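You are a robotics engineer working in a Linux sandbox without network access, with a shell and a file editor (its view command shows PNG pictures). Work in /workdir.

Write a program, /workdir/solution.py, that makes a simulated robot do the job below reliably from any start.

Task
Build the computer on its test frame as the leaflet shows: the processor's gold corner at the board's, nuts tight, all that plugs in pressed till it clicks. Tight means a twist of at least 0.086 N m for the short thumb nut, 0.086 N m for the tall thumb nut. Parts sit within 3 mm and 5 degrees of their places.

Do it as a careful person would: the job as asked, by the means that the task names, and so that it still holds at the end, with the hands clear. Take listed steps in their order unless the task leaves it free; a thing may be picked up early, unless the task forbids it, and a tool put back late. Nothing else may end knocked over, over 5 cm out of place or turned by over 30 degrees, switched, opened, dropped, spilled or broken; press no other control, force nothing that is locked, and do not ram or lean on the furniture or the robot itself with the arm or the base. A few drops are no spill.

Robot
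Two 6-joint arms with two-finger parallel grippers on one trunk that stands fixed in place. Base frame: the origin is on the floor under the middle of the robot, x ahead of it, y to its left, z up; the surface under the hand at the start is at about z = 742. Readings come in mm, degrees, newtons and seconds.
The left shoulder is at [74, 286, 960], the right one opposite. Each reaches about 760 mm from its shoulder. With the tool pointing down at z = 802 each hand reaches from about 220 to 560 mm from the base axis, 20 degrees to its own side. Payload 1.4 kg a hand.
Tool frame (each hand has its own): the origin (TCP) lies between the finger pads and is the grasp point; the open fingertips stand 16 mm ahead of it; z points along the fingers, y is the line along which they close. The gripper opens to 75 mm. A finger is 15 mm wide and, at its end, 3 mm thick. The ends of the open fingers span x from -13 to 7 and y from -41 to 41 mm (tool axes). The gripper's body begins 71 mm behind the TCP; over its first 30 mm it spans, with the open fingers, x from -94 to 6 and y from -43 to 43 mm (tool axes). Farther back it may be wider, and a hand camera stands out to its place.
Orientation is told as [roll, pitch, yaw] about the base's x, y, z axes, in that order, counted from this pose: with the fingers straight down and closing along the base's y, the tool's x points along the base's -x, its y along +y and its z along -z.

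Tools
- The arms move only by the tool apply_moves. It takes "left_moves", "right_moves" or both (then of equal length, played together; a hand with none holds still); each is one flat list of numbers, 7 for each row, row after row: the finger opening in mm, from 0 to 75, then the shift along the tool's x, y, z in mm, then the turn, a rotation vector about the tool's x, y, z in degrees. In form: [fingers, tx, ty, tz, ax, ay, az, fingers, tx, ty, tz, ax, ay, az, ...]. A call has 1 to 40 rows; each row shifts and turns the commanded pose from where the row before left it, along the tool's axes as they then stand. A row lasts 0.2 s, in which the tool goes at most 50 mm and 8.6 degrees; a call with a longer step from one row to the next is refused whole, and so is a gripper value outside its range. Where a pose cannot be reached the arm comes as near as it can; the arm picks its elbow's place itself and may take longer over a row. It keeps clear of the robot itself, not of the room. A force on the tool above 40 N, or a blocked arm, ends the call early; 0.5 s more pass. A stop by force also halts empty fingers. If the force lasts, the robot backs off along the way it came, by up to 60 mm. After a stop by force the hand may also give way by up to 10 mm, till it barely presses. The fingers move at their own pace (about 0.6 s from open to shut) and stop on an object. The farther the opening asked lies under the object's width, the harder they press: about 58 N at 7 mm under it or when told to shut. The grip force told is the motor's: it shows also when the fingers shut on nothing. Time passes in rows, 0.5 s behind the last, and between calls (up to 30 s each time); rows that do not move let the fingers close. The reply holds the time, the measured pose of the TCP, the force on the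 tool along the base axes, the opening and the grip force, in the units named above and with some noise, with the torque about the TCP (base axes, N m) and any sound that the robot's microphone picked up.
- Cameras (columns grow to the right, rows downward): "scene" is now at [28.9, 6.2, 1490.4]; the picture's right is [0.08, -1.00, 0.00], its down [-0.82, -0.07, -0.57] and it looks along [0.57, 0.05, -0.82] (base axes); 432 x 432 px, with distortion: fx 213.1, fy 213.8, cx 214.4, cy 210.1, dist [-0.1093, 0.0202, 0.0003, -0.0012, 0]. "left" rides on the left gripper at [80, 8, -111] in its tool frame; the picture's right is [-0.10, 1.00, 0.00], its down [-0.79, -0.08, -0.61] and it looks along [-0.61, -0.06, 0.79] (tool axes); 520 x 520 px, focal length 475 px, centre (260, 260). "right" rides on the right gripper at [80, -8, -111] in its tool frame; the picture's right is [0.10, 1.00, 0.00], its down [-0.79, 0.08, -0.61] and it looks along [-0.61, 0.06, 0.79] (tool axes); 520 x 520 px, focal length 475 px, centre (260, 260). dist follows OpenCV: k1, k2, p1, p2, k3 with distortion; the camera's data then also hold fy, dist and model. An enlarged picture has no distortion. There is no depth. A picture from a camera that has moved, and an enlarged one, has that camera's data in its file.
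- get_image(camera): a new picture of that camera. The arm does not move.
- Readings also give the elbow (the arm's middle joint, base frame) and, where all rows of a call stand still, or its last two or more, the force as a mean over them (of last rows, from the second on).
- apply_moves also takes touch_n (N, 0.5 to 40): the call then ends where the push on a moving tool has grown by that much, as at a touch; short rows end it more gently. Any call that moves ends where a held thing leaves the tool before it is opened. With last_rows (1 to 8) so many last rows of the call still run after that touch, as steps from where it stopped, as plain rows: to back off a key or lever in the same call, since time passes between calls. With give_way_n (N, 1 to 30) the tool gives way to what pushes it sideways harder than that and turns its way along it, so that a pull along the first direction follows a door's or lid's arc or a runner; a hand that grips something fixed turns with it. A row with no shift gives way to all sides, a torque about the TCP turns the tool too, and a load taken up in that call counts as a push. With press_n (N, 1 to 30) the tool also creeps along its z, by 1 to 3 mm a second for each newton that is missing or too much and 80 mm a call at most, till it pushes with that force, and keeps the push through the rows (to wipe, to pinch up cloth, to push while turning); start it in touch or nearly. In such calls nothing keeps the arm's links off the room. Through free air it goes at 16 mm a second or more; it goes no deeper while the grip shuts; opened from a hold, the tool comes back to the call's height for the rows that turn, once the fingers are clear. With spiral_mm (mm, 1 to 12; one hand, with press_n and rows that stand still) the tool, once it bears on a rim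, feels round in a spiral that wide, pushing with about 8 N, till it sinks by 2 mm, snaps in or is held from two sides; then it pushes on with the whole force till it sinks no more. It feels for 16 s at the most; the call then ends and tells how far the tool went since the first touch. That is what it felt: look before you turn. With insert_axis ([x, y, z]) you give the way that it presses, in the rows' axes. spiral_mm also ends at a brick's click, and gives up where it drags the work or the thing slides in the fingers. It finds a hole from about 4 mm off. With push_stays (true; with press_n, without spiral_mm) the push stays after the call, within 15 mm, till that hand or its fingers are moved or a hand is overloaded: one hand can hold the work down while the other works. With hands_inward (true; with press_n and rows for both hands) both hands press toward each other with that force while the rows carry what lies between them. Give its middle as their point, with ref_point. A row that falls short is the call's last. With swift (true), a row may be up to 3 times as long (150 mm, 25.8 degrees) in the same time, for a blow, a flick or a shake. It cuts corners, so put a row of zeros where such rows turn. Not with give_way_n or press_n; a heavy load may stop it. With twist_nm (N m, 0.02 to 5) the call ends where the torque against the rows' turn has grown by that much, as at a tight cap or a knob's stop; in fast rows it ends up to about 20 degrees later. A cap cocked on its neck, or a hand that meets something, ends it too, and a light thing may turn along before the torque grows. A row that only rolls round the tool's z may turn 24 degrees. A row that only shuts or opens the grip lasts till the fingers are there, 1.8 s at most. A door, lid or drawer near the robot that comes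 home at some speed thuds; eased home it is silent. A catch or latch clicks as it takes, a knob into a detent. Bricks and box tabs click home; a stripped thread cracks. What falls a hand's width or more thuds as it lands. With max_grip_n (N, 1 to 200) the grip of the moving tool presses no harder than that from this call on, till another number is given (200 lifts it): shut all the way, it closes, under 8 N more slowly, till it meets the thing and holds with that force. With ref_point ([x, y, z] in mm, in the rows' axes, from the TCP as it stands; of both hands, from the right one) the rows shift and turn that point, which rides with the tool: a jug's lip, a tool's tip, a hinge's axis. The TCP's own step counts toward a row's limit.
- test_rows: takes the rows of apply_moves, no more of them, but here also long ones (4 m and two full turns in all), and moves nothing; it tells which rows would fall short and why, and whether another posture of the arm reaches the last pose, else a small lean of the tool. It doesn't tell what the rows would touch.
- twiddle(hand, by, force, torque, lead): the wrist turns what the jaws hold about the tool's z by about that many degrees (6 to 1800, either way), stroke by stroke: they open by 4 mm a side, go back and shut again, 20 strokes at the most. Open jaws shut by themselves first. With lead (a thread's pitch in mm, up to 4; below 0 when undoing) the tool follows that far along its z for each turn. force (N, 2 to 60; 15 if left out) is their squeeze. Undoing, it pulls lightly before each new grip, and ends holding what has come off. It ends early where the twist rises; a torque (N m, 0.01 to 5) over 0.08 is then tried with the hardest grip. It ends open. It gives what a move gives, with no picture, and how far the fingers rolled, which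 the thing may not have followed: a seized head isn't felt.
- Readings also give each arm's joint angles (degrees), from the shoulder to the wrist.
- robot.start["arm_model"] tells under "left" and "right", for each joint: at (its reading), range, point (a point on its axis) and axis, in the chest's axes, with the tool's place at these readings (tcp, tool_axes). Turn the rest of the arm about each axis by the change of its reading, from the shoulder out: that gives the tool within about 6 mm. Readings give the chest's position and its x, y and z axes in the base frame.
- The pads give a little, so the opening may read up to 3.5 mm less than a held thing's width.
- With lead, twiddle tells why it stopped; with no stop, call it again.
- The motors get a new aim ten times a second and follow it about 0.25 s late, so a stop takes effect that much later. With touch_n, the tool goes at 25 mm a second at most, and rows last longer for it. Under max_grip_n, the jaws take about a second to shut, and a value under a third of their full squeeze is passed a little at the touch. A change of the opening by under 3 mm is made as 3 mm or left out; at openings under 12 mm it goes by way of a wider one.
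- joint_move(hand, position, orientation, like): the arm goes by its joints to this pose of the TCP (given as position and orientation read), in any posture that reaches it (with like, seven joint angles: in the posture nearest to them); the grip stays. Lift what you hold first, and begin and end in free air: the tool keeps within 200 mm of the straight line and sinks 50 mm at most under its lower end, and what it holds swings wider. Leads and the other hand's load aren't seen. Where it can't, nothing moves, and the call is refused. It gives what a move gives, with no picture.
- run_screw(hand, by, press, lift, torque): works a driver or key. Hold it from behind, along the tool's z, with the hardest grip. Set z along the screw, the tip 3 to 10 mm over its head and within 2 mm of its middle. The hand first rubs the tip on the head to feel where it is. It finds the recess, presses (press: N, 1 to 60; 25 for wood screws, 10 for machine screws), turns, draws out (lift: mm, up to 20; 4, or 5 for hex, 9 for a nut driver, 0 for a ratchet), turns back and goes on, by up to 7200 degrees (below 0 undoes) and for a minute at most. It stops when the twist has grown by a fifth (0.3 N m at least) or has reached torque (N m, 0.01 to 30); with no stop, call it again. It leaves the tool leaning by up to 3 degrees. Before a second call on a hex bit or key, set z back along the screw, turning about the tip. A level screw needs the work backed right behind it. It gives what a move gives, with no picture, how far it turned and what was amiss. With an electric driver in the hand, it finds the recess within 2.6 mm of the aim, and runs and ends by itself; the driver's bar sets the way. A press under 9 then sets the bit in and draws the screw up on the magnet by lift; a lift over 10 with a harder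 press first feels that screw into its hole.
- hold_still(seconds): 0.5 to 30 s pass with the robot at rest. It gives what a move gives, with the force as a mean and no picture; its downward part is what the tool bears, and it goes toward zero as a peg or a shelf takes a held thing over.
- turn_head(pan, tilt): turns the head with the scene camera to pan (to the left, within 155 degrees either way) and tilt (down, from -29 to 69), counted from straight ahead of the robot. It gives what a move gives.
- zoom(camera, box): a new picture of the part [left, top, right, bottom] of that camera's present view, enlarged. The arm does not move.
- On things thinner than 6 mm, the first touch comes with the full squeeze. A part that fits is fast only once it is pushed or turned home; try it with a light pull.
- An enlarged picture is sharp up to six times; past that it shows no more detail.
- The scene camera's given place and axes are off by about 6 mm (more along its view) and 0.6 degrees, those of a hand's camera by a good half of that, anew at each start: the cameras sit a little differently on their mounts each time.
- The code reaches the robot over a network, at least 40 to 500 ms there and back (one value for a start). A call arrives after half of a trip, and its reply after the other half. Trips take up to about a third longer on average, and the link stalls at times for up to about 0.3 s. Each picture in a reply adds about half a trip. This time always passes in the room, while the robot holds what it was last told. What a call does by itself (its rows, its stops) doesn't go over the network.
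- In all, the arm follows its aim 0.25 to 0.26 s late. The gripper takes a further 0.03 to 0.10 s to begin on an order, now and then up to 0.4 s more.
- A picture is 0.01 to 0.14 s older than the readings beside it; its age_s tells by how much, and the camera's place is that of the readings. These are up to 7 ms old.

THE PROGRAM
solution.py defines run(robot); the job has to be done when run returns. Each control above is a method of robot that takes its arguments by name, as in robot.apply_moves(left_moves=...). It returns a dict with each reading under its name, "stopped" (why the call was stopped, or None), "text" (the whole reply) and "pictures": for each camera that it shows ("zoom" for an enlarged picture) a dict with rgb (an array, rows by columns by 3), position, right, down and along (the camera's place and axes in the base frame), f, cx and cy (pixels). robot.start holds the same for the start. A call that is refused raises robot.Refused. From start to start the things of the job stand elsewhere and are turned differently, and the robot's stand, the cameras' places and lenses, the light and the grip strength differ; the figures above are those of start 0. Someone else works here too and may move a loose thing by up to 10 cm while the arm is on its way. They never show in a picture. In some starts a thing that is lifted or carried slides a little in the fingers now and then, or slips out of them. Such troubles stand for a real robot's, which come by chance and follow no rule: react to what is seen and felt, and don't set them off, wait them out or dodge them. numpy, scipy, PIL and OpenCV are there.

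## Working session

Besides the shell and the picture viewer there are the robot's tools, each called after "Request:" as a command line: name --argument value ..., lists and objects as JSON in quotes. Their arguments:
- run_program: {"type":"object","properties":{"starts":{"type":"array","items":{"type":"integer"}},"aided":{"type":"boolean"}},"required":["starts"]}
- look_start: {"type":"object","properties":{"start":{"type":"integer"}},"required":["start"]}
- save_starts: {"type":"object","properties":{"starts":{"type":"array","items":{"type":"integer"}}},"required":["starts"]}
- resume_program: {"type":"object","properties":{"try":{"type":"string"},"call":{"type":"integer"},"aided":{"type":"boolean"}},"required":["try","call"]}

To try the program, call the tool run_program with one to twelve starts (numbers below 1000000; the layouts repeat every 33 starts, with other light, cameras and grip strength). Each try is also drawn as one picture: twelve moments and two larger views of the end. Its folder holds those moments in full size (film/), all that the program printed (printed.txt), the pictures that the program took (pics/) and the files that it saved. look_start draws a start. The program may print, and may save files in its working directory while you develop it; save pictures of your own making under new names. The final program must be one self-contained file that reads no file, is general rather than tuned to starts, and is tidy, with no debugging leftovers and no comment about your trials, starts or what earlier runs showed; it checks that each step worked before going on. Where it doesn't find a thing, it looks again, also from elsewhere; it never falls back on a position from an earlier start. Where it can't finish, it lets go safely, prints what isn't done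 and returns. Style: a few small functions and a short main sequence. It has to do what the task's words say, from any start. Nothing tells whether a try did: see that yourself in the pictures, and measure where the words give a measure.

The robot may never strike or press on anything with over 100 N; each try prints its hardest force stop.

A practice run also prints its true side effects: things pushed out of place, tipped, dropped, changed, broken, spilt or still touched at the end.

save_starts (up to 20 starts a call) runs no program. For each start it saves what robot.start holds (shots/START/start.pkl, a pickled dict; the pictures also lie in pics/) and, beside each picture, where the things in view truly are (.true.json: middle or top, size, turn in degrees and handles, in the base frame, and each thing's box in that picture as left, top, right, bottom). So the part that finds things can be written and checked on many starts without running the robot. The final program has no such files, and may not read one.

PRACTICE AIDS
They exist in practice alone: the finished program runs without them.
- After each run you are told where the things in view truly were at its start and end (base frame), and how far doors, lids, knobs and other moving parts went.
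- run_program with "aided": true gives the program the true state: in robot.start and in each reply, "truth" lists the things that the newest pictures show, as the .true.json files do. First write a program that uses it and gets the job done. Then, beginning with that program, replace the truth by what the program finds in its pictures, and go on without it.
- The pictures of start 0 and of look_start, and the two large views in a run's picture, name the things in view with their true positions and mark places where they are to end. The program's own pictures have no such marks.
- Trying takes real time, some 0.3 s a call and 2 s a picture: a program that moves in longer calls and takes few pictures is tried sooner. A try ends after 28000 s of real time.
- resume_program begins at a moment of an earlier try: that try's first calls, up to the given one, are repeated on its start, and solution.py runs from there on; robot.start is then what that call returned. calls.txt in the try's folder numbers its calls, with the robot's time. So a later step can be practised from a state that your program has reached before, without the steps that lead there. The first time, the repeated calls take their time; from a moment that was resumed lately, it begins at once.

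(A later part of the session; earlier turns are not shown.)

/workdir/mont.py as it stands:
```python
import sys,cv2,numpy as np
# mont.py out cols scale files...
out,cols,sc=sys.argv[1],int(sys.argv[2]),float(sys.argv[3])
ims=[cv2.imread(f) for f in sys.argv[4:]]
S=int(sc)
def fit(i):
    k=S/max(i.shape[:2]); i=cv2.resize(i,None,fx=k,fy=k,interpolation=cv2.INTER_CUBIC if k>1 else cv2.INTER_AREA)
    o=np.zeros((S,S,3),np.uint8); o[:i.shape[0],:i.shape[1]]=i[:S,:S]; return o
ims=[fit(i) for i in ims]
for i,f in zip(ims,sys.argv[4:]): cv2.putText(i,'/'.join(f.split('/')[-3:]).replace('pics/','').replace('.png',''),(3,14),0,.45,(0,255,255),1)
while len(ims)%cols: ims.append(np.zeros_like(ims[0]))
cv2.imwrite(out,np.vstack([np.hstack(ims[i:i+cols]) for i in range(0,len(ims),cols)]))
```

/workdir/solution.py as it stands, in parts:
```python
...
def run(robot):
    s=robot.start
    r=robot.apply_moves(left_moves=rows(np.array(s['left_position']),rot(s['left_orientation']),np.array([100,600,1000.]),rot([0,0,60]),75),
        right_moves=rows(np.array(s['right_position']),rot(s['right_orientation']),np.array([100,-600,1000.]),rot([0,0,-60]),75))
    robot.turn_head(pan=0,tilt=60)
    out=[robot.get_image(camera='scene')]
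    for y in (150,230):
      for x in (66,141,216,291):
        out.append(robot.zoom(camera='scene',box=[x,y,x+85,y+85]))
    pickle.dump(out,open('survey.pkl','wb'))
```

Request:
run_program --starts '[0,1,2,3,4,5,6,7,8,9,10,11]' --aided true

```text
start 0: the program ran to its end; ended at 6 s after 11 calls; force stops 0; side effects: none; picture: runs/006_start0/film.png
truly, at the start (base frame, mm): test frame middle [434.0, 8.0, 758.0], turned -88.0 degrees; main board middle [531.0, 303.0, 779.0], turned -87.0 degrees; processor middle [304.0, 235.0, 758.0], turned 3.0 degrees; finned cooler middle [246.0, 104.0, 759.0], turned -43.0 degrees; power supply middle [370.0, -347.0, 788.0], turned -89.0 degrees; tall thumb nut middle [427.0, 414.0, 752.0], turned 89.0 degrees; memory module middle [434.0, -189.0, 766.0], turned -91.0 degrees; solid state drive middle [579.0, -192.0, 798.0], turned -91.0 degrees; aerial middle [592.0, -298.0, 802.0], turned -91.0 degrees; tall thumb nut middle [386.0, 284.0, 754.0], turned -167.0 degrees; memory module middle [433.0, -231.0, 766.0], turned -91.0 degrees; solid state drive middle [578.0, -237.0, 798.0], turned -91.0 degrees; aerial middle [591.0, -353.0, 802.0], turned -91.0 degrees; graphics card middle [432.0, -278.0, 782.0], turned -91.0 degrees; cooler fan middle [298.0, -266.0, 755.0], turned -143.0 degrees; beeper middle [614.0, 121.0, 748.0], turned -38.0 degrees
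truly, at the end (base frame, mm): test frame middle [434.0, 8.0, 758.0], turned -88.0 degrees; main board middle [531.0, 303.0, 779.0], turned -87.0 degrees; processor middle [304.0, 235.0, 758.0], turned 3.0 degrees; finned cooler middle [246.0, 104.0, 759.0], turned -43.0 degrees; power supply middle [370.0, -347.0, 788.0], turned -89.0 degrees; tall thumb nut middle [427.0, 414.0, 752.0], turned 89.0 degrees; memory module middle [434.0, -189.0, 766.0], turned -91.0 degrees; solid state drive middle [579.0, -192.0, 798.0], turned -91.0 degrees; aerial middle [592.0, -298.0, 802.0], turned -91.0 degrees; tall thumb nut middle [386.0, 284.0, 754.0], turned -167.0 degrees; memory module middle [433.0, -231.0, 766.0], turned -91.0 degrees; solid state drive middle [578.0, -237.0, 798.0], turned -91.0 degrees; aerial middle [591.0, -353.0, 802.0], turned -91.0 degrees; graphics card middle [432.0, -278.0, 782.0], turned -91.0 degrees; cooler fan middle [298.0, -266.0, 755.0], turned -143.0 degrees; beeper middle [614.0, 121.0, 748.0], turned -38.0 degrees

start 1: the program ran to its end; ended at 10 s after 11 calls; force stops 0; side effects: none; picture: runs/006_start1/film.png
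truly, at the start (base frame, mm): test frame middle [458.0, -1.0, 758.0], turned 3.0 degrees; main board middle [510.0, 252.0, 779.0], turned -90.0 degrees; processor middle [280.0, 197.0, 758.0], turned 0.0 degrees; finned cooler middle [271.0, -232.0, 765.0], turned -63.0 degrees; power supply middle [468.0, -351.0, 788.0], turned -82.0 degrees; tall thumb nut middle [391.0, 364.0, 752.0], turned 154.0 degrees; memory module middle [432.0, -193.0, 766.0], turned -82.0 degrees; solid state drive middle [576.0, -174.0, 798.0], turned -82.0 degrees; aerial middle [604.0, -276.0, 802.0], turned -82.0 degrees; tall thumb nut middle [360.0, 242.0, 754.0], turned -149.0 degrees; memory module middle [437.0, -235.0, 766.0], turned -82.0 degrees; solid state drive middle [582.0, -219.0, 798.0], turned -82.0 degrees; aerial middle [612.0, -331.0, 802.0], turned -82.0 degrees; graphics card middle [444.0, -282.0, 782.0], turned -82.0 degrees; cooler fan middle [284.0, -365.0, 755.0], turned -108.0 degrees; boot stick middle [388.0, 197.0, 773.0], turned -90.0 degrees
truly, at the end (base frame, mm): test frame middle [458.0, -1.0, 758.0], turned 3.0 degrees; main board middle [510.0, 252.0, 779.0], turned -90.0 degrees; processor middle [280.0, 197.0, 758.0], turned 0.0 degrees; finned cooler middle [271.0, -232.0, 765.0], turned -63.0 degrees; power supply middle [468.0, -351.0, 788.0], turned -82.0 degrees; tall thumb nut middle [391.0, 364.0, 752.0], turned 154.0 degrees; memory module middle [432.0, -193.0, 766.0], turned -82.0 degrees; solid state drive middle [576.0, -174.0, 798.0], turned -82.0 degrees; aerial middle [604.0, -276.0, 802.0], turned -82.0 degrees; tall thumb nut middle [360.0, 242.0, 754.0], turned -149.0 degrees; memory module middle [437.0, -235.0,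 766.0], turned -82.0 degrees; solid state drive middle [582.0, -219.0, 798.0], turned -82.0 degrees; aerial middle [612.0, -331.0, 802.0], turned -82.0 degrees; graphics card middle [444.0, -282.0, 782.0], turned -82.0 degrees; cooler fan middle [284.0, -365.0, 755.0], turned -108.0 degrees; boot stick middle [388.0, 197.0, 773.0], turned -90.0 degrees

start 2: the program ran to its end; ended at 8 s after 11 calls; force stops 0; side effects: none; picture: runs/006_start2/film.png
truly, at the start (base frame, mm): test frame middle [429.0, 19.0, 758.0], turned 83.0 degrees; main board middle [428.0, 312.0, 779.0], turned -91.0 degrees; processor middle [197.0, 261.0, 758.0], turned -1.0 degrees; finned cooler middle [207.0, -175.0, 765.0], turned -46.0 degrees; power supply middle [390.0, -354.0, 788.0], turned -90.0 degrees; short thumb nut middle [223.0, 408.0, 756.0], turned -171.0 degrees; tall thumb nut middle [304.0, 390.0, 769.0], turned -91.0 degrees; memory module middle [375.0, -192.0, 766.0], turned -90.0 degrees; solid state drive middle [520.0, -193.0, 798.0], turned -90.0 degrees; aerial middle [535.0, -298.0, 802.0], turned -90.0 degrees; tall thumb nut middle [305.0, 309.0, 755.0], turned -177.0 degrees; memory module middle [375.0, -234.0, 766.0], turned -90.0 degrees; solid state drive middle [520.0, -238.0, 798.0], turned -90.0 degrees; aerial middle [535.0, -353.0, 802.0], turned -90.0 degrees; graphics card middle [375.0, -281.0, 782.0], turned -90.0 degrees; cooler fan middle [188.0, -359.0, 754.0], turned -103.0 degrees
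truly, at the end (base frame, mm): test frame middle [429.0, 19.0, 758.0], turned 83.0 degrees; main board middle [428.0, 312.0, 779.0], turned -91.0 degrees; processor middle [197.0, 261.0, 758.0], turned -1.0 degrees; finned cooler middle [207.0, -175.0, 765.0], turned -46.0 degrees; power supply middle [390.0, -354.0, 788.0], turned -90.0 degrees; short thumb nut middle [223.0, 408.0, 756.0], turned -171.0 degrees; tall thumb nut middle [304.0, 390.0, 769.0], turned -91.0 degrees; memory module middle [375.0, -192.0, 766.0], turned -90.0 degrees; solid state drive middle [520.0, -193.0, 798.0], turned -90.0 degrees; aerial middle [535.0, -298.0, 802.0], turned -90.0 degrees; tall thumb nut middle [305.0, 309.0, 755.0], turned -177.0 degrees; memory module middle [375.0, -234.0, 766.0], turned -90.0 degrees; solid state drive middle [520.0, -238.0, 798.0], turned -90.0 degrees; aerial middle [535.0, -353.0, 802.0], turned -90.0 degrees; graphics card middle [375.0, -281.0, 782.0], turned -90.0 degrees; cooler fan middle [188.0, -359.0, 754.0], turned -103.0 degrees

start 3: the program ran to its end; ended at 6 s after 11 calls; force stops 0; side effects: none; picture: runs/006_start3/film.png
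truly, at the start (base frame, mm): test frame middle [549.0, -93.0, 758.0], turned -86.0 degrees; main board middle [569.0, 205.0, 779.0], turned -95.0 degrees; processor middle [335.0, 171.0, 758.0], turned -5.0 degrees; finned cooler middle [305.0, -438.0, 765.0], turned 37.0 degrees; power supply middle [490.0, -454.0, 788.0], turned -90.0 degrees; short thumb nut middle [267.0, 270.0, 750.0], turned 123.0 degrees; tall thumb nut middle [362.0, 288.0, 755.0], turned -106.0 degrees; memory module middle [475.0, -292.0, 766.0], turned -90.0 degrees; solid state drive middle [620.0, -293.0, 798.0], turned -90.0 degrees; aerial middle [635.0, -398.0, 802.0], turned -90.0 degrees; short thumb nut middle [273.0, 151.0, 750.0], turned -135.0 degrees; tall thumb nut middle [401.0, 194.0, 755.0], turned 92.0 degrees; memory module middle [475.0, -334.0, 766.0], turned -90.0 degrees; solid state drive middle [620.0, -338.0, 798.0], turned -90.0 degrees; graphics card middle [475.0, -381.0, 782.0], turned -90.0 degrees; cooler fan middle [340.0, -113.0, 749.0], turned -163.0 degrees
truly, at the end (base frame, mm): test frame middle [549.0, -93.0, 758.0], turned -86.0 degrees; main board middle [569.0, 205.0, 779.0], turned -95.0 degrees; processor middle [335.0, 171.0, 758.0], turned -5.0 degrees; finned cooler middle [305.0, -438.0, 765.0], turned 37.0 degrees; power supply middle [490.0, -454.0, 788.0], turned -90.0 degrees; short thumb nut middle [267.0, 270.0, 750.0], turned 123.0 degrees; tall thumb nut middle [362.0, 288.0, 755.0], turned -106.0 degrees; memory module middle [475.0, -292.0, 766.0], turned -90.0 degrees; solid state drive middle [620.0, -293.0, 798.0], turned -90.0 degrees; aerial middle [635.0, -398.0, 802.0], turned -90.0 degrees; short thumb nut middle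 [273.0, 151.0, 750.0], turned -135.0 degrees; tall thumb nut middle [401.0, 194.0, 755.0], turned 92.0 degrees; memory module middle [475.0, -334.0, 766.0], turned -90.0 degrees; solid state drive middle [620.0, -338.0, 798.0], turned -90.0 degrees; aerial middle [635.0, -453.0, 802.0], turned -90.0 degrees; graphics card middle [475.0, -381.0, 782.0], turned -90.0 degrees

start 4: the program ran to its end; ended at 6 s after 11 calls; force stops 0; side effects: none; picture: runs/006_start4/film.png
truly, at the start (base frame, mm): test frame middle [582.0, 9.0, 758.0], turned -86.0 degrees; main board middle [636.0, 289.0, 779.0], turned -90.0 degrees; processor middle [405.0, 235.0, 758.0], turned 0.0 degrees; finned cooler middle [372.0, -214.0, 765.0], turned 169.0 degrees; power supply middle [561.0, -352.0, 788.0], turned -90.0 degrees; short thumb nut middle [346.0, 404.0, 750.0], turned 168.0 degrees; tall thumb nut middle [511.0, 365.0, 769.0], turned -90.0 degrees; memory module middle [546.0, -190.0, 766.0], turned -90.0 degrees; solid state drive middle [691.0, -190.0, 798.0], turned -90.0 degrees; aerial middle [706.0, -295.0, 802.0], turned -90.0 degrees; short thumb nut middle [322.0, 272.0, 750.0], turned -63.0 degrees; tall thumb nut middle [492.0, 292.0, 755.0], turned -11.0 degrees; memory module middle [546.0, -232.0, 766.0], turned -90.0 degrees; solid state drive middle [691.0, -235.0, 798.0], turned -90.0 degrees; aerial middle [706.0, -350.0, 802.0], turned -90.0 degrees; graphics card middle [546.0, -280.0, 782.0], turned -90.0 degrees
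truly, at the end (base frame, mm): test frame middle [582.0, 9.0, 758.0], turned -86.0 degrees; main board middle [636.0, 289.0, 779.0], turned -90.0 degrees; processor middle [405.0, 235.0, 758.0], turned 0.0 degrees; finned cooler middle [372.0, -214.0, 765.0], turned 169.0 degrees; power supply middle [561.0, -352.0, 788.0], turned -90.0 degrees; short thumb nut middle [346.0, 404.0, 750.0], turned 168.0 degrees; tall thumb nut middle [511.0, 365.0, 769.0], turned -90.0 degrees; memory module middle [546.0, -190.0, 766.0], turned -90.0 degrees; solid state drive middle [691.0, -190.0, 798.0], turned -90.0 degrees; aerial middle [706.0, -295.0, 802.0], turned -90.0 degrees; short thumb nut middle [322.0, 272.0, 750.0], turned -63.0 degrees; tall thumb nut middle [492.0, 292.0, 755.0], turned -11.0 degrees; memory module middle [546.0, -232.0, 766.0], turned -90.0 degrees; solid state drive middle [691.0, -235.0, 798.0], turned -90.0 degrees; aerial middle [706.0, -350.0, 802.0], turned -90.0 degrees; graphics card middle [546.0, -280.0, 782.0], turned -90.0 degrees

start 5: the program ran to its end; ended at 13 s after 11 calls; force stops 0; side effects: none; picture: runs/006_start5/film.png
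truly, at the start (base frame, mm): test frame middle [549.0, -79.0, 758.0], turned -91.0 degrees; main board middle [572.0, 195.0, 779.0], turned -91.0 degrees; processor middle [341.0, 144.0, 758.0], turned -1.0 degrees; finned cooler middle [332.0, -324.0, 765.0], turned -52.0 degrees; power supply middle [509.0, -436.0, 788.0], turned -89.0 degrees; short thumb nut middle [276.0, 286.0, 750.0], turned -103.0 degrees; tall thumb nut middle [377.0, 324.0, 748.0], turned -144.0 degrees; memory module middle [492.0, -275.0, 766.0], turned -89.0 degrees; solid state drive middle [637.0, -274.0, 798.0], turned -89.0 degrees; aerial middle [654.0, -378.0, 802.0], turned -89.0 degrees; short thumb nut middle [338.0, 207.0, 756.0], turned -150.0 degrees; tall thumb nut middle [456.0, 247.0, 754.0], turned 126.0 degrees; memory module middle [493.0, -317.0, 766.0], turned -89.0 degrees; solid state drive middle [638.0, -319.0, 798.0], turned -89.0 degrees; aerial middle [654.0, -433.0, 802.0], turned -89.0 degrees; graphics card middle [493.0, -365.0, 782.0], turned -89.0 degrees
truly, at the end (base frame, mm): test frame middle [549.0, -79.0, 758.0], turned -91.0 degrees; main board middle [572.0, 195.0, 779.0], turned -91.0 degrees; processor middle [341.0, 144.0, 758.0], turned -1.0 degrees; finned cooler middle [332.0, -324.0, 765.0], turned -52.0 degrees; power supply middle [509.0, -436.0, 788.0], turned -89.0 degrees; tall thumb nut middle [377.0, 324.0, 748.0], turned -144.0 degrees; memory module middle [492.0, -275.0, 766.0], turned -89.0 degrees; solid state drive middle [637.0, -274.0, 798.0], turned -89.0 degrees; aerial middle [654.0, -378.0, 802.0], turned -89.0 degrees; short thumb nut middle [338.0, 207.0, 756.0], turned -150.0 degrees; tall thumb nut middle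 [456.0, 247.0, 754.0], turned 126.0 degrees; memory module middle [493.0, -317.0, 766.0], turned -89.0 degrees; solid state drive middle [638.0, -319.0, 798.0], turned -89.0 degrees; aerial middle [654.0, -433.0, 802.0], turned -89.0 degrees; graphics card middle [493.0, -365.0, 782.0], turned -89.0 degrees; cooler fan middle [359.0, -432.0, 755.0], turned -89.0 degrees

start 6: the program ran to its end; ended at 7 s after 11 calls; force stops 0; side effects: none; picture: runs/006_start6/film.png
truly, at the start (base frame, mm): test frame middle [462.0, -139.0, 758.0], turned -1.0 degrees; main board middle [515.0, 203.0, 779.0], turned -88.0 degrees; processor middle [287.0, 139.0, 758.0], turned 2.0 degrees; finned cooler middle [233.0, -257.0, 763.0], turned -176.0 degrees; power supply middle [486.0, -448.0, 788.0], turned 98.0 degrees; short thumb nut middle [228.0, 289.0, 750.0], turned 93.0 degrees; tall thumb nut middle [374.0, 321.0, 748.0], turned 72.0 degrees; memory module middle [425.0, -292.0, 766.0], turned -90.0 degrees; solid state drive middle [570.0, -293.0, 798.0], turned -90.0 degrees; aerial middle [585.0, -398.0, 802.0], turned -90.0 degrees; short thumb nut middle [274.0, 186.0, 755.0], turned -59.0 degrees; tall thumb nut middle [360.0, 215.0, 754.0], turned 178.0 degrees; memory module middle [425.0, -334.0, 766.0], turned -90.0 degrees; solid state drive middle [570.0, -338.0, 798.0], turned -90.0 degrees; graphics card middle [425.0, -381.0, 782.0], turned -90.0 degrees; cooler fan middle [290.0, -448.0, 755.0], turned -90.0 degrees
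truly, at the end (base frame, mm): test frame middle [462.0, -139.0, 758.0], turned -1.0 degrees; main board middle [515.0, 203.0, 779.0], turned -88.0 degrees; processor middle [287.0, 139.0, 758.0], turned 2.0 degrees; finned cooler middle [233.0, -257.0, 763.0], turned -176.0 degrees; power supply middle [486.0, -448.0, 788.0], turned 98.0 degrees; short thumb nut middle [228.0, 289.0, 750.0], turned 93.0 degrees; tall thumb nut middle [374.0, 321.0, 748.0], turned 72.0 degrees; memory module middle [425.0, -292.0, 766.0], turned -90.0 degrees; solid state drive middle [570.0, -293.0, 798.0], turned -90.0 degrees; aerial middle [585.0, -398.0, 802.0], turned -90.0 degrees; short thumb nut middle [274.0, 186.0, 755.0], turned -59.0 degrees; tall thumb nut middle [360.0, 215.0, 754.0], turned 178.0 degrees; memory module middle [425.0, -334.0, 766.0], turned -90.0 degrees; solid state drive middle [570.0, -338.0, 798.0], turned -90.0 degrees; aerial middle [585.0, -453.0, 802.0], turned -90.0 degrees; graphics card middle [425.0, -381.0, 782.0], turned -90.0 degrees

start 7: the program ran to its end; ended at 7 s after 11 calls; force stops 0; side effects: none; picture: runs/006_start7/film.png
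truly, at the start (base frame, mm): test frame middle [552.0, 3.0, 758.0], turned -90.0 degrees; main board middle [576.0, 278.0, 779.0], turned -91.0 degrees; processor middle [346.0, 227.0, 758.0], turned -1.0 degrees; finned cooler middle [316.0, -231.0, 765.0], turned 175.0 degrees; power supply middle [485.0, -353.0, 788.0], turned -91.0 degrees; tall thumb nut middle [402.0, 392.0, 753.0], turned 104.0 degrees; memory module middle [472.0, -192.0, 766.0], turned -91.0 degrees; solid state drive middle [617.0, -194.0, 798.0], turned -91.0 degrees; aerial middle [631.0, -299.0, 802.0], turned -91.0 degrees; short thumb nut middle [363.0, 346.0, 755.0], turned -94.0 degrees; tall thumb nut middle [467.0, 325.0, 754.0], turned -172.0 degrees; memory module middle [472.0, -234.0, 766.0], turned -91.0 degrees; solid state drive middle [617.0, -239.0, 798.0], turned -91.0 degrees; aerial middle [630.0, -354.0, 802.0], turned -91.0 degrees; graphics card middle [471.0, -281.0, 782.0], turned -91.0 degrees; cooler fan middle [335.0, -346.0, 755.0], turned -91.0 degrees
truly, at the end (base frame, mm): test frame middle [552.0, 3.0, 758.0], turned -90.0 degrees; main board middle [576.0, 278.0, 779.0], turned -91.0 degrees; processor middle [346.0, 227.0, 758.0], turned -1.0 degrees; finned cooler middle [316.0, -231.0, 765.0], turned 175.0 degrees; power supply middle [485.0, -353.0, 788.0], turned -91.0 degrees; tall thumb nut middle [402.0, 392.0, 753.0], turned 104.0 degrees; memory module middle [472.0, -192.0, 766.0], turned -91.0 degrees; solid state drive middle [617.0, -194.0, 798.0], turned -91.0 degrees; aerial middle [631.0, -299.0, 802.0], turned -91.0 degrees; short thumb nut middle [363.0, 346.0, 755.0], turned -94.0 degrees; tall thumb nut middle [467.0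, 325.0, 754.0], turned -172.0 degrees; memory module middle [472.0, -234.0, 766.0], turned -91.0 degrees; solid state drive middle [617.0, -239.0, 798.0], turned -91.0 degrees; aerial middle [630.0, -354.0, 802.0], turned -91.0 degrees; graphics card middle [471.0, -281.0, 782.0], turned -91.0 degrees; cooler fan middle [335.0, -346.0, 755.0], turned -91.0 degrees

start 8: the program ran to its end; ended at 6 s after 11 calls; force stops 0; side effects: none; picture: runs/006_start8/film.png
truly, at the start (base frame, mm): test frame middle [448.0, -21.0, 758.0], turned -5.0 degrees; main board middle [573.0, 269.0, 779.0], turned -88.0 degrees; processor middle [345.0, 205.0, 758.0], turned 2.0 degrees; finned cooler middle [385.0, -286.0, 765.0], turned 180.0 degrees; power supply middle [505.0, -387.0, 788.0], turned -92.0 degrees; short thumb nut middle [368.0, 351.0, 756.0], turned -91.0 degrees; tall thumb nut middle [462.0, 346.0, 755.0], turned 75.0 degrees; memory module middle [496.0, -225.0, 766.0], turned -92.0 degrees; solid state drive middle [641.0, -230.0, 798.0], turned -92.0 degrees; aerial middle [652.0, -336.0, 802.0], turned -92.0 degrees; short thumb nut middle [280.0, 273.0, 749.0], turned -15.0 degrees; tall thumb nut middle [428.0, 293.0, 755.0], turned 129.0 degrees; memory module middle [495.0, -267.0, 766.0], turned -92.0 degrees; solid state drive middle [639.0, -275.0, 798.0], turned -92.0 degrees; aerial middle [650.0, -391.0, 802.0], turned -92.0 degrees; graphics card middle [493.0, -314.0, 782.0], turned -92.0 degrees
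truly, at the end (base frame, mm): test frame middle [448.0, -21.0, 758.0], turned -5.0 degrees; main board middle [573.0, 269.0, 779.0], turned -88.0 degrees; processor middle [345.0, 205.0, 758.0], turned 2.0 degrees; finned cooler middle [385.0, -286.0, 765.0], turned 180.0 degrees; power supply middle [505.0, -387.0, 788.0], turned -92.0 degrees; short thumb nut middle [368.0, 351.0, 756.0], turned -91.0 degrees; tall thumb nut middle [462.0, 346.0, 755.0], turned 75.0 degrees; memory module middle [496.0, -225.0, 766.0], turned -92.0 degrees; solid state drive middle [641.0, -230.0, 798.0], turned -92.0 degrees; aerial middle [652.0, -336.0, 802.0], turned -92.0 degrees; short thumb nut middle [280.0, 273.0, 749.0], turned -15.0 degrees; tall thumb nut middle [428.0, 293.0, 755.0], turned 129.0 degrees; memory module middle [495.0, -267.0, 766.0], turned -92.0 degrees; solid state drive middle [639.0, -275.0, 798.0], turned -92.0 degrees; aerial middle [650.0, -391.0, 802.0], turned -92.0 degrees; graphics card middle [493.0, -314.0, 782.0], turned -92.0 degrees

start 9: the program ran to its end; ended at 6 s after 11 calls; force stops 0; side effects: none; picture: runs/006_start9/film.png
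truly, at the start (base frame, mm): test frame middle [512.0, 2.0, 758.0], turned -92.0 degrees; main board middle [618.0, 293.0, 779.0], turned -91.0 degrees; processor middle [386.0, 244.0, 758.0], turned -1.0 degrees; finned cooler middle [358.0, -304.0, 765.0], turned -140.0 degrees; power supply middle [540.0, -354.0, 788.0], turned -90.0 degrees; short thumb nut middle [379.0, 361.0, 756.0], turned -11.0 degrees; tall thumb nut middle [404.0, 419.0, 748.0], turned -124.0 degrees; memory module middle [525.0, -192.0, 766.0], turned -90.0 degrees; solid state drive middle [670.0, -193.0, 798.0], turned -90.0 degrees; aerial middle [685.0, -298.0, 802.0], turned -90.0 degrees; short thumb nut middle [328.0, 318.0, 750.0], turned -14.0 degrees; tall thumb nut middle [500.0, 341.0, 755.0], turned -146.0 degrees; memory module middle [525.0, -234.0, 766.0], turned -90.0 degrees; solid state drive middle [670.0, -238.0, 798.0], turned -90.0 degrees; graphics card middle [525.0, -281.0, 782.0], turned -90.0 degrees; cooler fan middle [339.0, -110.0, 749.0], turned -107.0 degrees
truly, at the end (base frame, mm): test frame middle [512.0, 2.0, 758.0], turned -92.0 degrees; main board middle [618.0, 293.0, 779.0], turned -91.0 degrees; processor middle [386.0, 244.0, 758.0], turned -1.0 degrees; finned cooler middle [358.0, -304.0, 765.0], turned -140.0 degrees; power supply middle [540.0, -354.0, 788.0], turned -90.0 degrees; short thumb nut middle [379.0, 361.0, 756.0], turned -11.0 degrees; tall thumb nut middle [404.0, 419.0, 748.0], turned -124.0 degrees; memory module middle [525.0, -192.0, 766.0], turned -90.0 degrees; solid state drive middle [670.0, -193.0, 798.0], turned -90.0 degrees; aerial middle [685.0, -298.0, 802.0], turned -90.0 degrees; short thumb nut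 middle [328.0, 318.0, 750.0], turned -14.0 degrees; tall thumb nut middle [500.0, 341.0, 755.0], turned -146.0 degrees; memory module middle [525.0, -234.0, 766.0], turned -90.0 degrees; solid state drive middle [670.0, -238.0, 798.0], turned -90.0 degrees; aerial middle [685.0, -353.0, 802.0], turned -90.0 degrees; graphics card middle [525.0, -281.0, 782.0], turned -90.0 degrees

start 10: the program ran to its end; ended at 10 s after 11 calls; force stops 0; side effects: none; picture: runs/006_start10/film.png
truly, at the start (base frame, mm): test frame middle [558.0, 152.0, 758.0], turned -88.0 degrees; main board middle [618.0, 433.0, 779.0], turned -89.0 degrees; processor middle [388.0, 376.0, 758.0], turned 1.0 degrees; finned cooler middle [358.0, 134.0, 759.0], turned -83.0 degrees; power supply middle [540.0, -204.0, 788.0], turned -90.0 degrees; short thumb nut middle [373.0, 515.0, 755.0], turned 33.0 degrees; tall thumb nut middle [454.0, 541.0, 752.0], turned 106.0 degrees; memory module middle [525.0, -42.0, 766.0], turned -90.0 degrees; solid state drive middle [670.0, -43.0, 798.0], turned -90.0 degrees; aerial middle [685.0, -148.0, 802.0], turned -90.0 degrees; short thumb nut middle [337.0, 432.0, 750.0], turned -62.0 degrees; tall thumb nut middle [480.0, 457.0, 754.0], turned 24.0 degrees; memory module middle [525.0, -84.0, 766.0], turned -90.0 degrees; solid state drive middle [670.0, -88.0, 798.0], turned -90.0 degrees; aerial middle [685.0, -203.0, 802.0], turned -90.0 degrees; graphics card middle [525.0, -131.0, 782.0], turned -90.0 degrees
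truly, at the end (base frame, mm): test frame middle [558.0, 152.0, 758.0], turned -88.0 degrees; main board middle [618.0, 433.0, 779.0], turned -89.0 degrees; processor middle [388.0, 376.0, 758.0], turned 1.0 degrees; finned cooler middle [358.0, 134.0, 759.0], turned -83.0 degrees; power supply middle [540.0, -204.0, 788.0], turned -90.0 degrees; short thumb nut middle [373.0, 515.0, 755.0], turned 33.0 degrees; tall thumb nut middle [454.0, 541.0, 752.0], turned 106.0 degrees; memory module middle [525.0, -42.0, 766.0], turned -90.0 degrees; solid state drive middle [670.0, -43.0, 798.0], turned -90.0 degrees; aerial middle [685.0, -148.0, 802.0], turned -90.0 degrees; short thumb nut middle [337.0, 432.0, 750.0], turned -62.0 degrees; tall thumb nut middle [480.0, 457.0, 754.0], turned 24.0 degrees; memory module middle [525.0, -84.0, 766.0], turned -90.0 degrees; solid state drive middle [670.0, -88.0, 798.0], turned -90.0 degrees; aerial middle [685.0, -203.0, 802.0], turned -90.0 degrees; graphics card middle [525.0, -131.0, 782.0], turned -90.0 degrees

start 11: the program ran to its end; ended at 8 s after 11 calls; force stops 0; side effects: none; picture: runs/006_start11/film.png
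truly, at the start (base frame, mm): test frame middle [558.0, -45.0, 758.0], turned -91.0 degrees; main board middle [617.0, 275.0, 779.0], turned -88.0 degrees; processor middle [390.0, 211.0, 758.0], turned 2.0 degrees; finned cooler middle [359.0, -239.0, 765.0], turned -130.0 degrees; power supply middle [570.0, -404.0, 788.0], turned 91.0 degrees; short thumb nut middle [316.0, 323.0, 750.0], turned 164.0 degrees; tall thumb nut middle [475.0, 364.0, 755.0], turned -160.0 degrees; memory module middle [525.0, -242.0, 766.0], turned -90.0 degrees; solid state drive middle [670.0, -243.0, 798.0], turned -90.0 degrees; aerial middle [685.0, -348.0, 802.0], turned -90.0 degrees; short thumb nut middle [318.0, 235.0, 750.0], turned 53.0 degrees; tall thumb nut middle [444.0, 228.0, 755.0], turned -170.0 degrees; memory module middle [525.0, -284.0, 766.0], turned -90.0 degrees; solid state drive middle [670.0, -288.0, 798.0], turned -90.0 degrees; aerial middle [685.0, -403.0, 802.0], turned -90.0 degrees; graphics card middle [525.0, -331.0, 782.0], turned -90.0 degrees
truly, at the end (base frame, mm): test frame middle [558.0, -45.0, 758.0], turned -91.0 degrees; main board middle [617.0, 275.0, 779.0], turned -88.0 degrees; processor middle [390.0, 211.0, 758.0], turned 2.0 degrees; finned cooler middle [359.0, -239.0, 765.0], turned -130.0 degrees; power supply middle [570.0, -404.0, 788.0], turned 91.0 degrees; short thumb nut middle [316.0, 323.0, 750.0], turned 164.0 degrees; tall thumb nut middle [475.0, 364.0, 755.0], turned -160.0 degrees; memory module middle [525.0, -242.0, 766.0], turned -90.0 degrees; solid state drive middle [670.0, -243.0, 798.0], turned -90.0 degrees; aerial middle [685.0, -348.0, 802.0], turned -90.0 degrees; short thumb nut middle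 [318.0, 235.0, 750.0], turned 53.0 degrees; tall thumb nut middle [444.0, 228.0, 755.0], turned -170.0 degrees; memory module middle [525.0, -284.0, 766.0], turned -90.0 degrees; solid state drive middle [670.0, -288.0, 798.0], turned -90.0 degrees; aerial middle [685.0, -403.0, 802.0], turned -90.0 degrees; graphics card middle [525.0, -331.0, 782.0], turned -90.0 degrees
```

```bash
ls /workdir/runs; ls /workdir/runs/*start4
```

```text
002_start1
003_start0
004_start0
005_start0
006_start0
006_start1
006_start10
006_start11
006_start2
006_start3
006_start4
006_start5
006_start6
006_start7
006_start8
006_start9
calls.txt
film
film.png
pics
printed.txt
solution.py
survey.pkl
```

```bash
cd /workdir
python3 - <<'E'
import pickle,cv2,numpy as np
def top(o,z=748,s=1.0):
    X,Y=np.meshgrid(np.arange(780,130,-1/s),np.arange(600,-560,-1/s),indexing='ij')
    P=np.stack([X,Y,np.full_like(X,z)],-1); can=np.zeros(X.shape+(3,),np.uint8)
    for r in o[1:]:
        c=r['pictures']['zoom']; d=P-c['position']; w=d@c['along']
        u=c['cx']+c['f']*(d@c['right'])/w; v=c['cy']+c['f']*(d@c['down'])/w
        m=(u>1)&(u<430)&(v>1)&(v<430)
        can[m]=cv2.remap(c['rgb'],u.astype('f4'),v.astype('f4'),cv2.INTER_LINEAR)[m][:,::-1]
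    return can
ims=[top(pickle.load(open(f'runs/006_start{s}/survey.pkl','rb')),s=.85) for s in range(12)]
for s,i in enumerate(ims): cv2.putText(i,str(s),(5,30),0,1,(0,255,255),2)
cv2.imwrite('/tmp/m.png',np.vstack([np.hstack(ims[i:i+2]) for i in (0,2,4)]))
cv2.imwrite('/tmp/m2.png',np.vstack([np.hstack(ims[i:i+2]) for i in (6,8,10)]))
E
```

```text
(no output)
```

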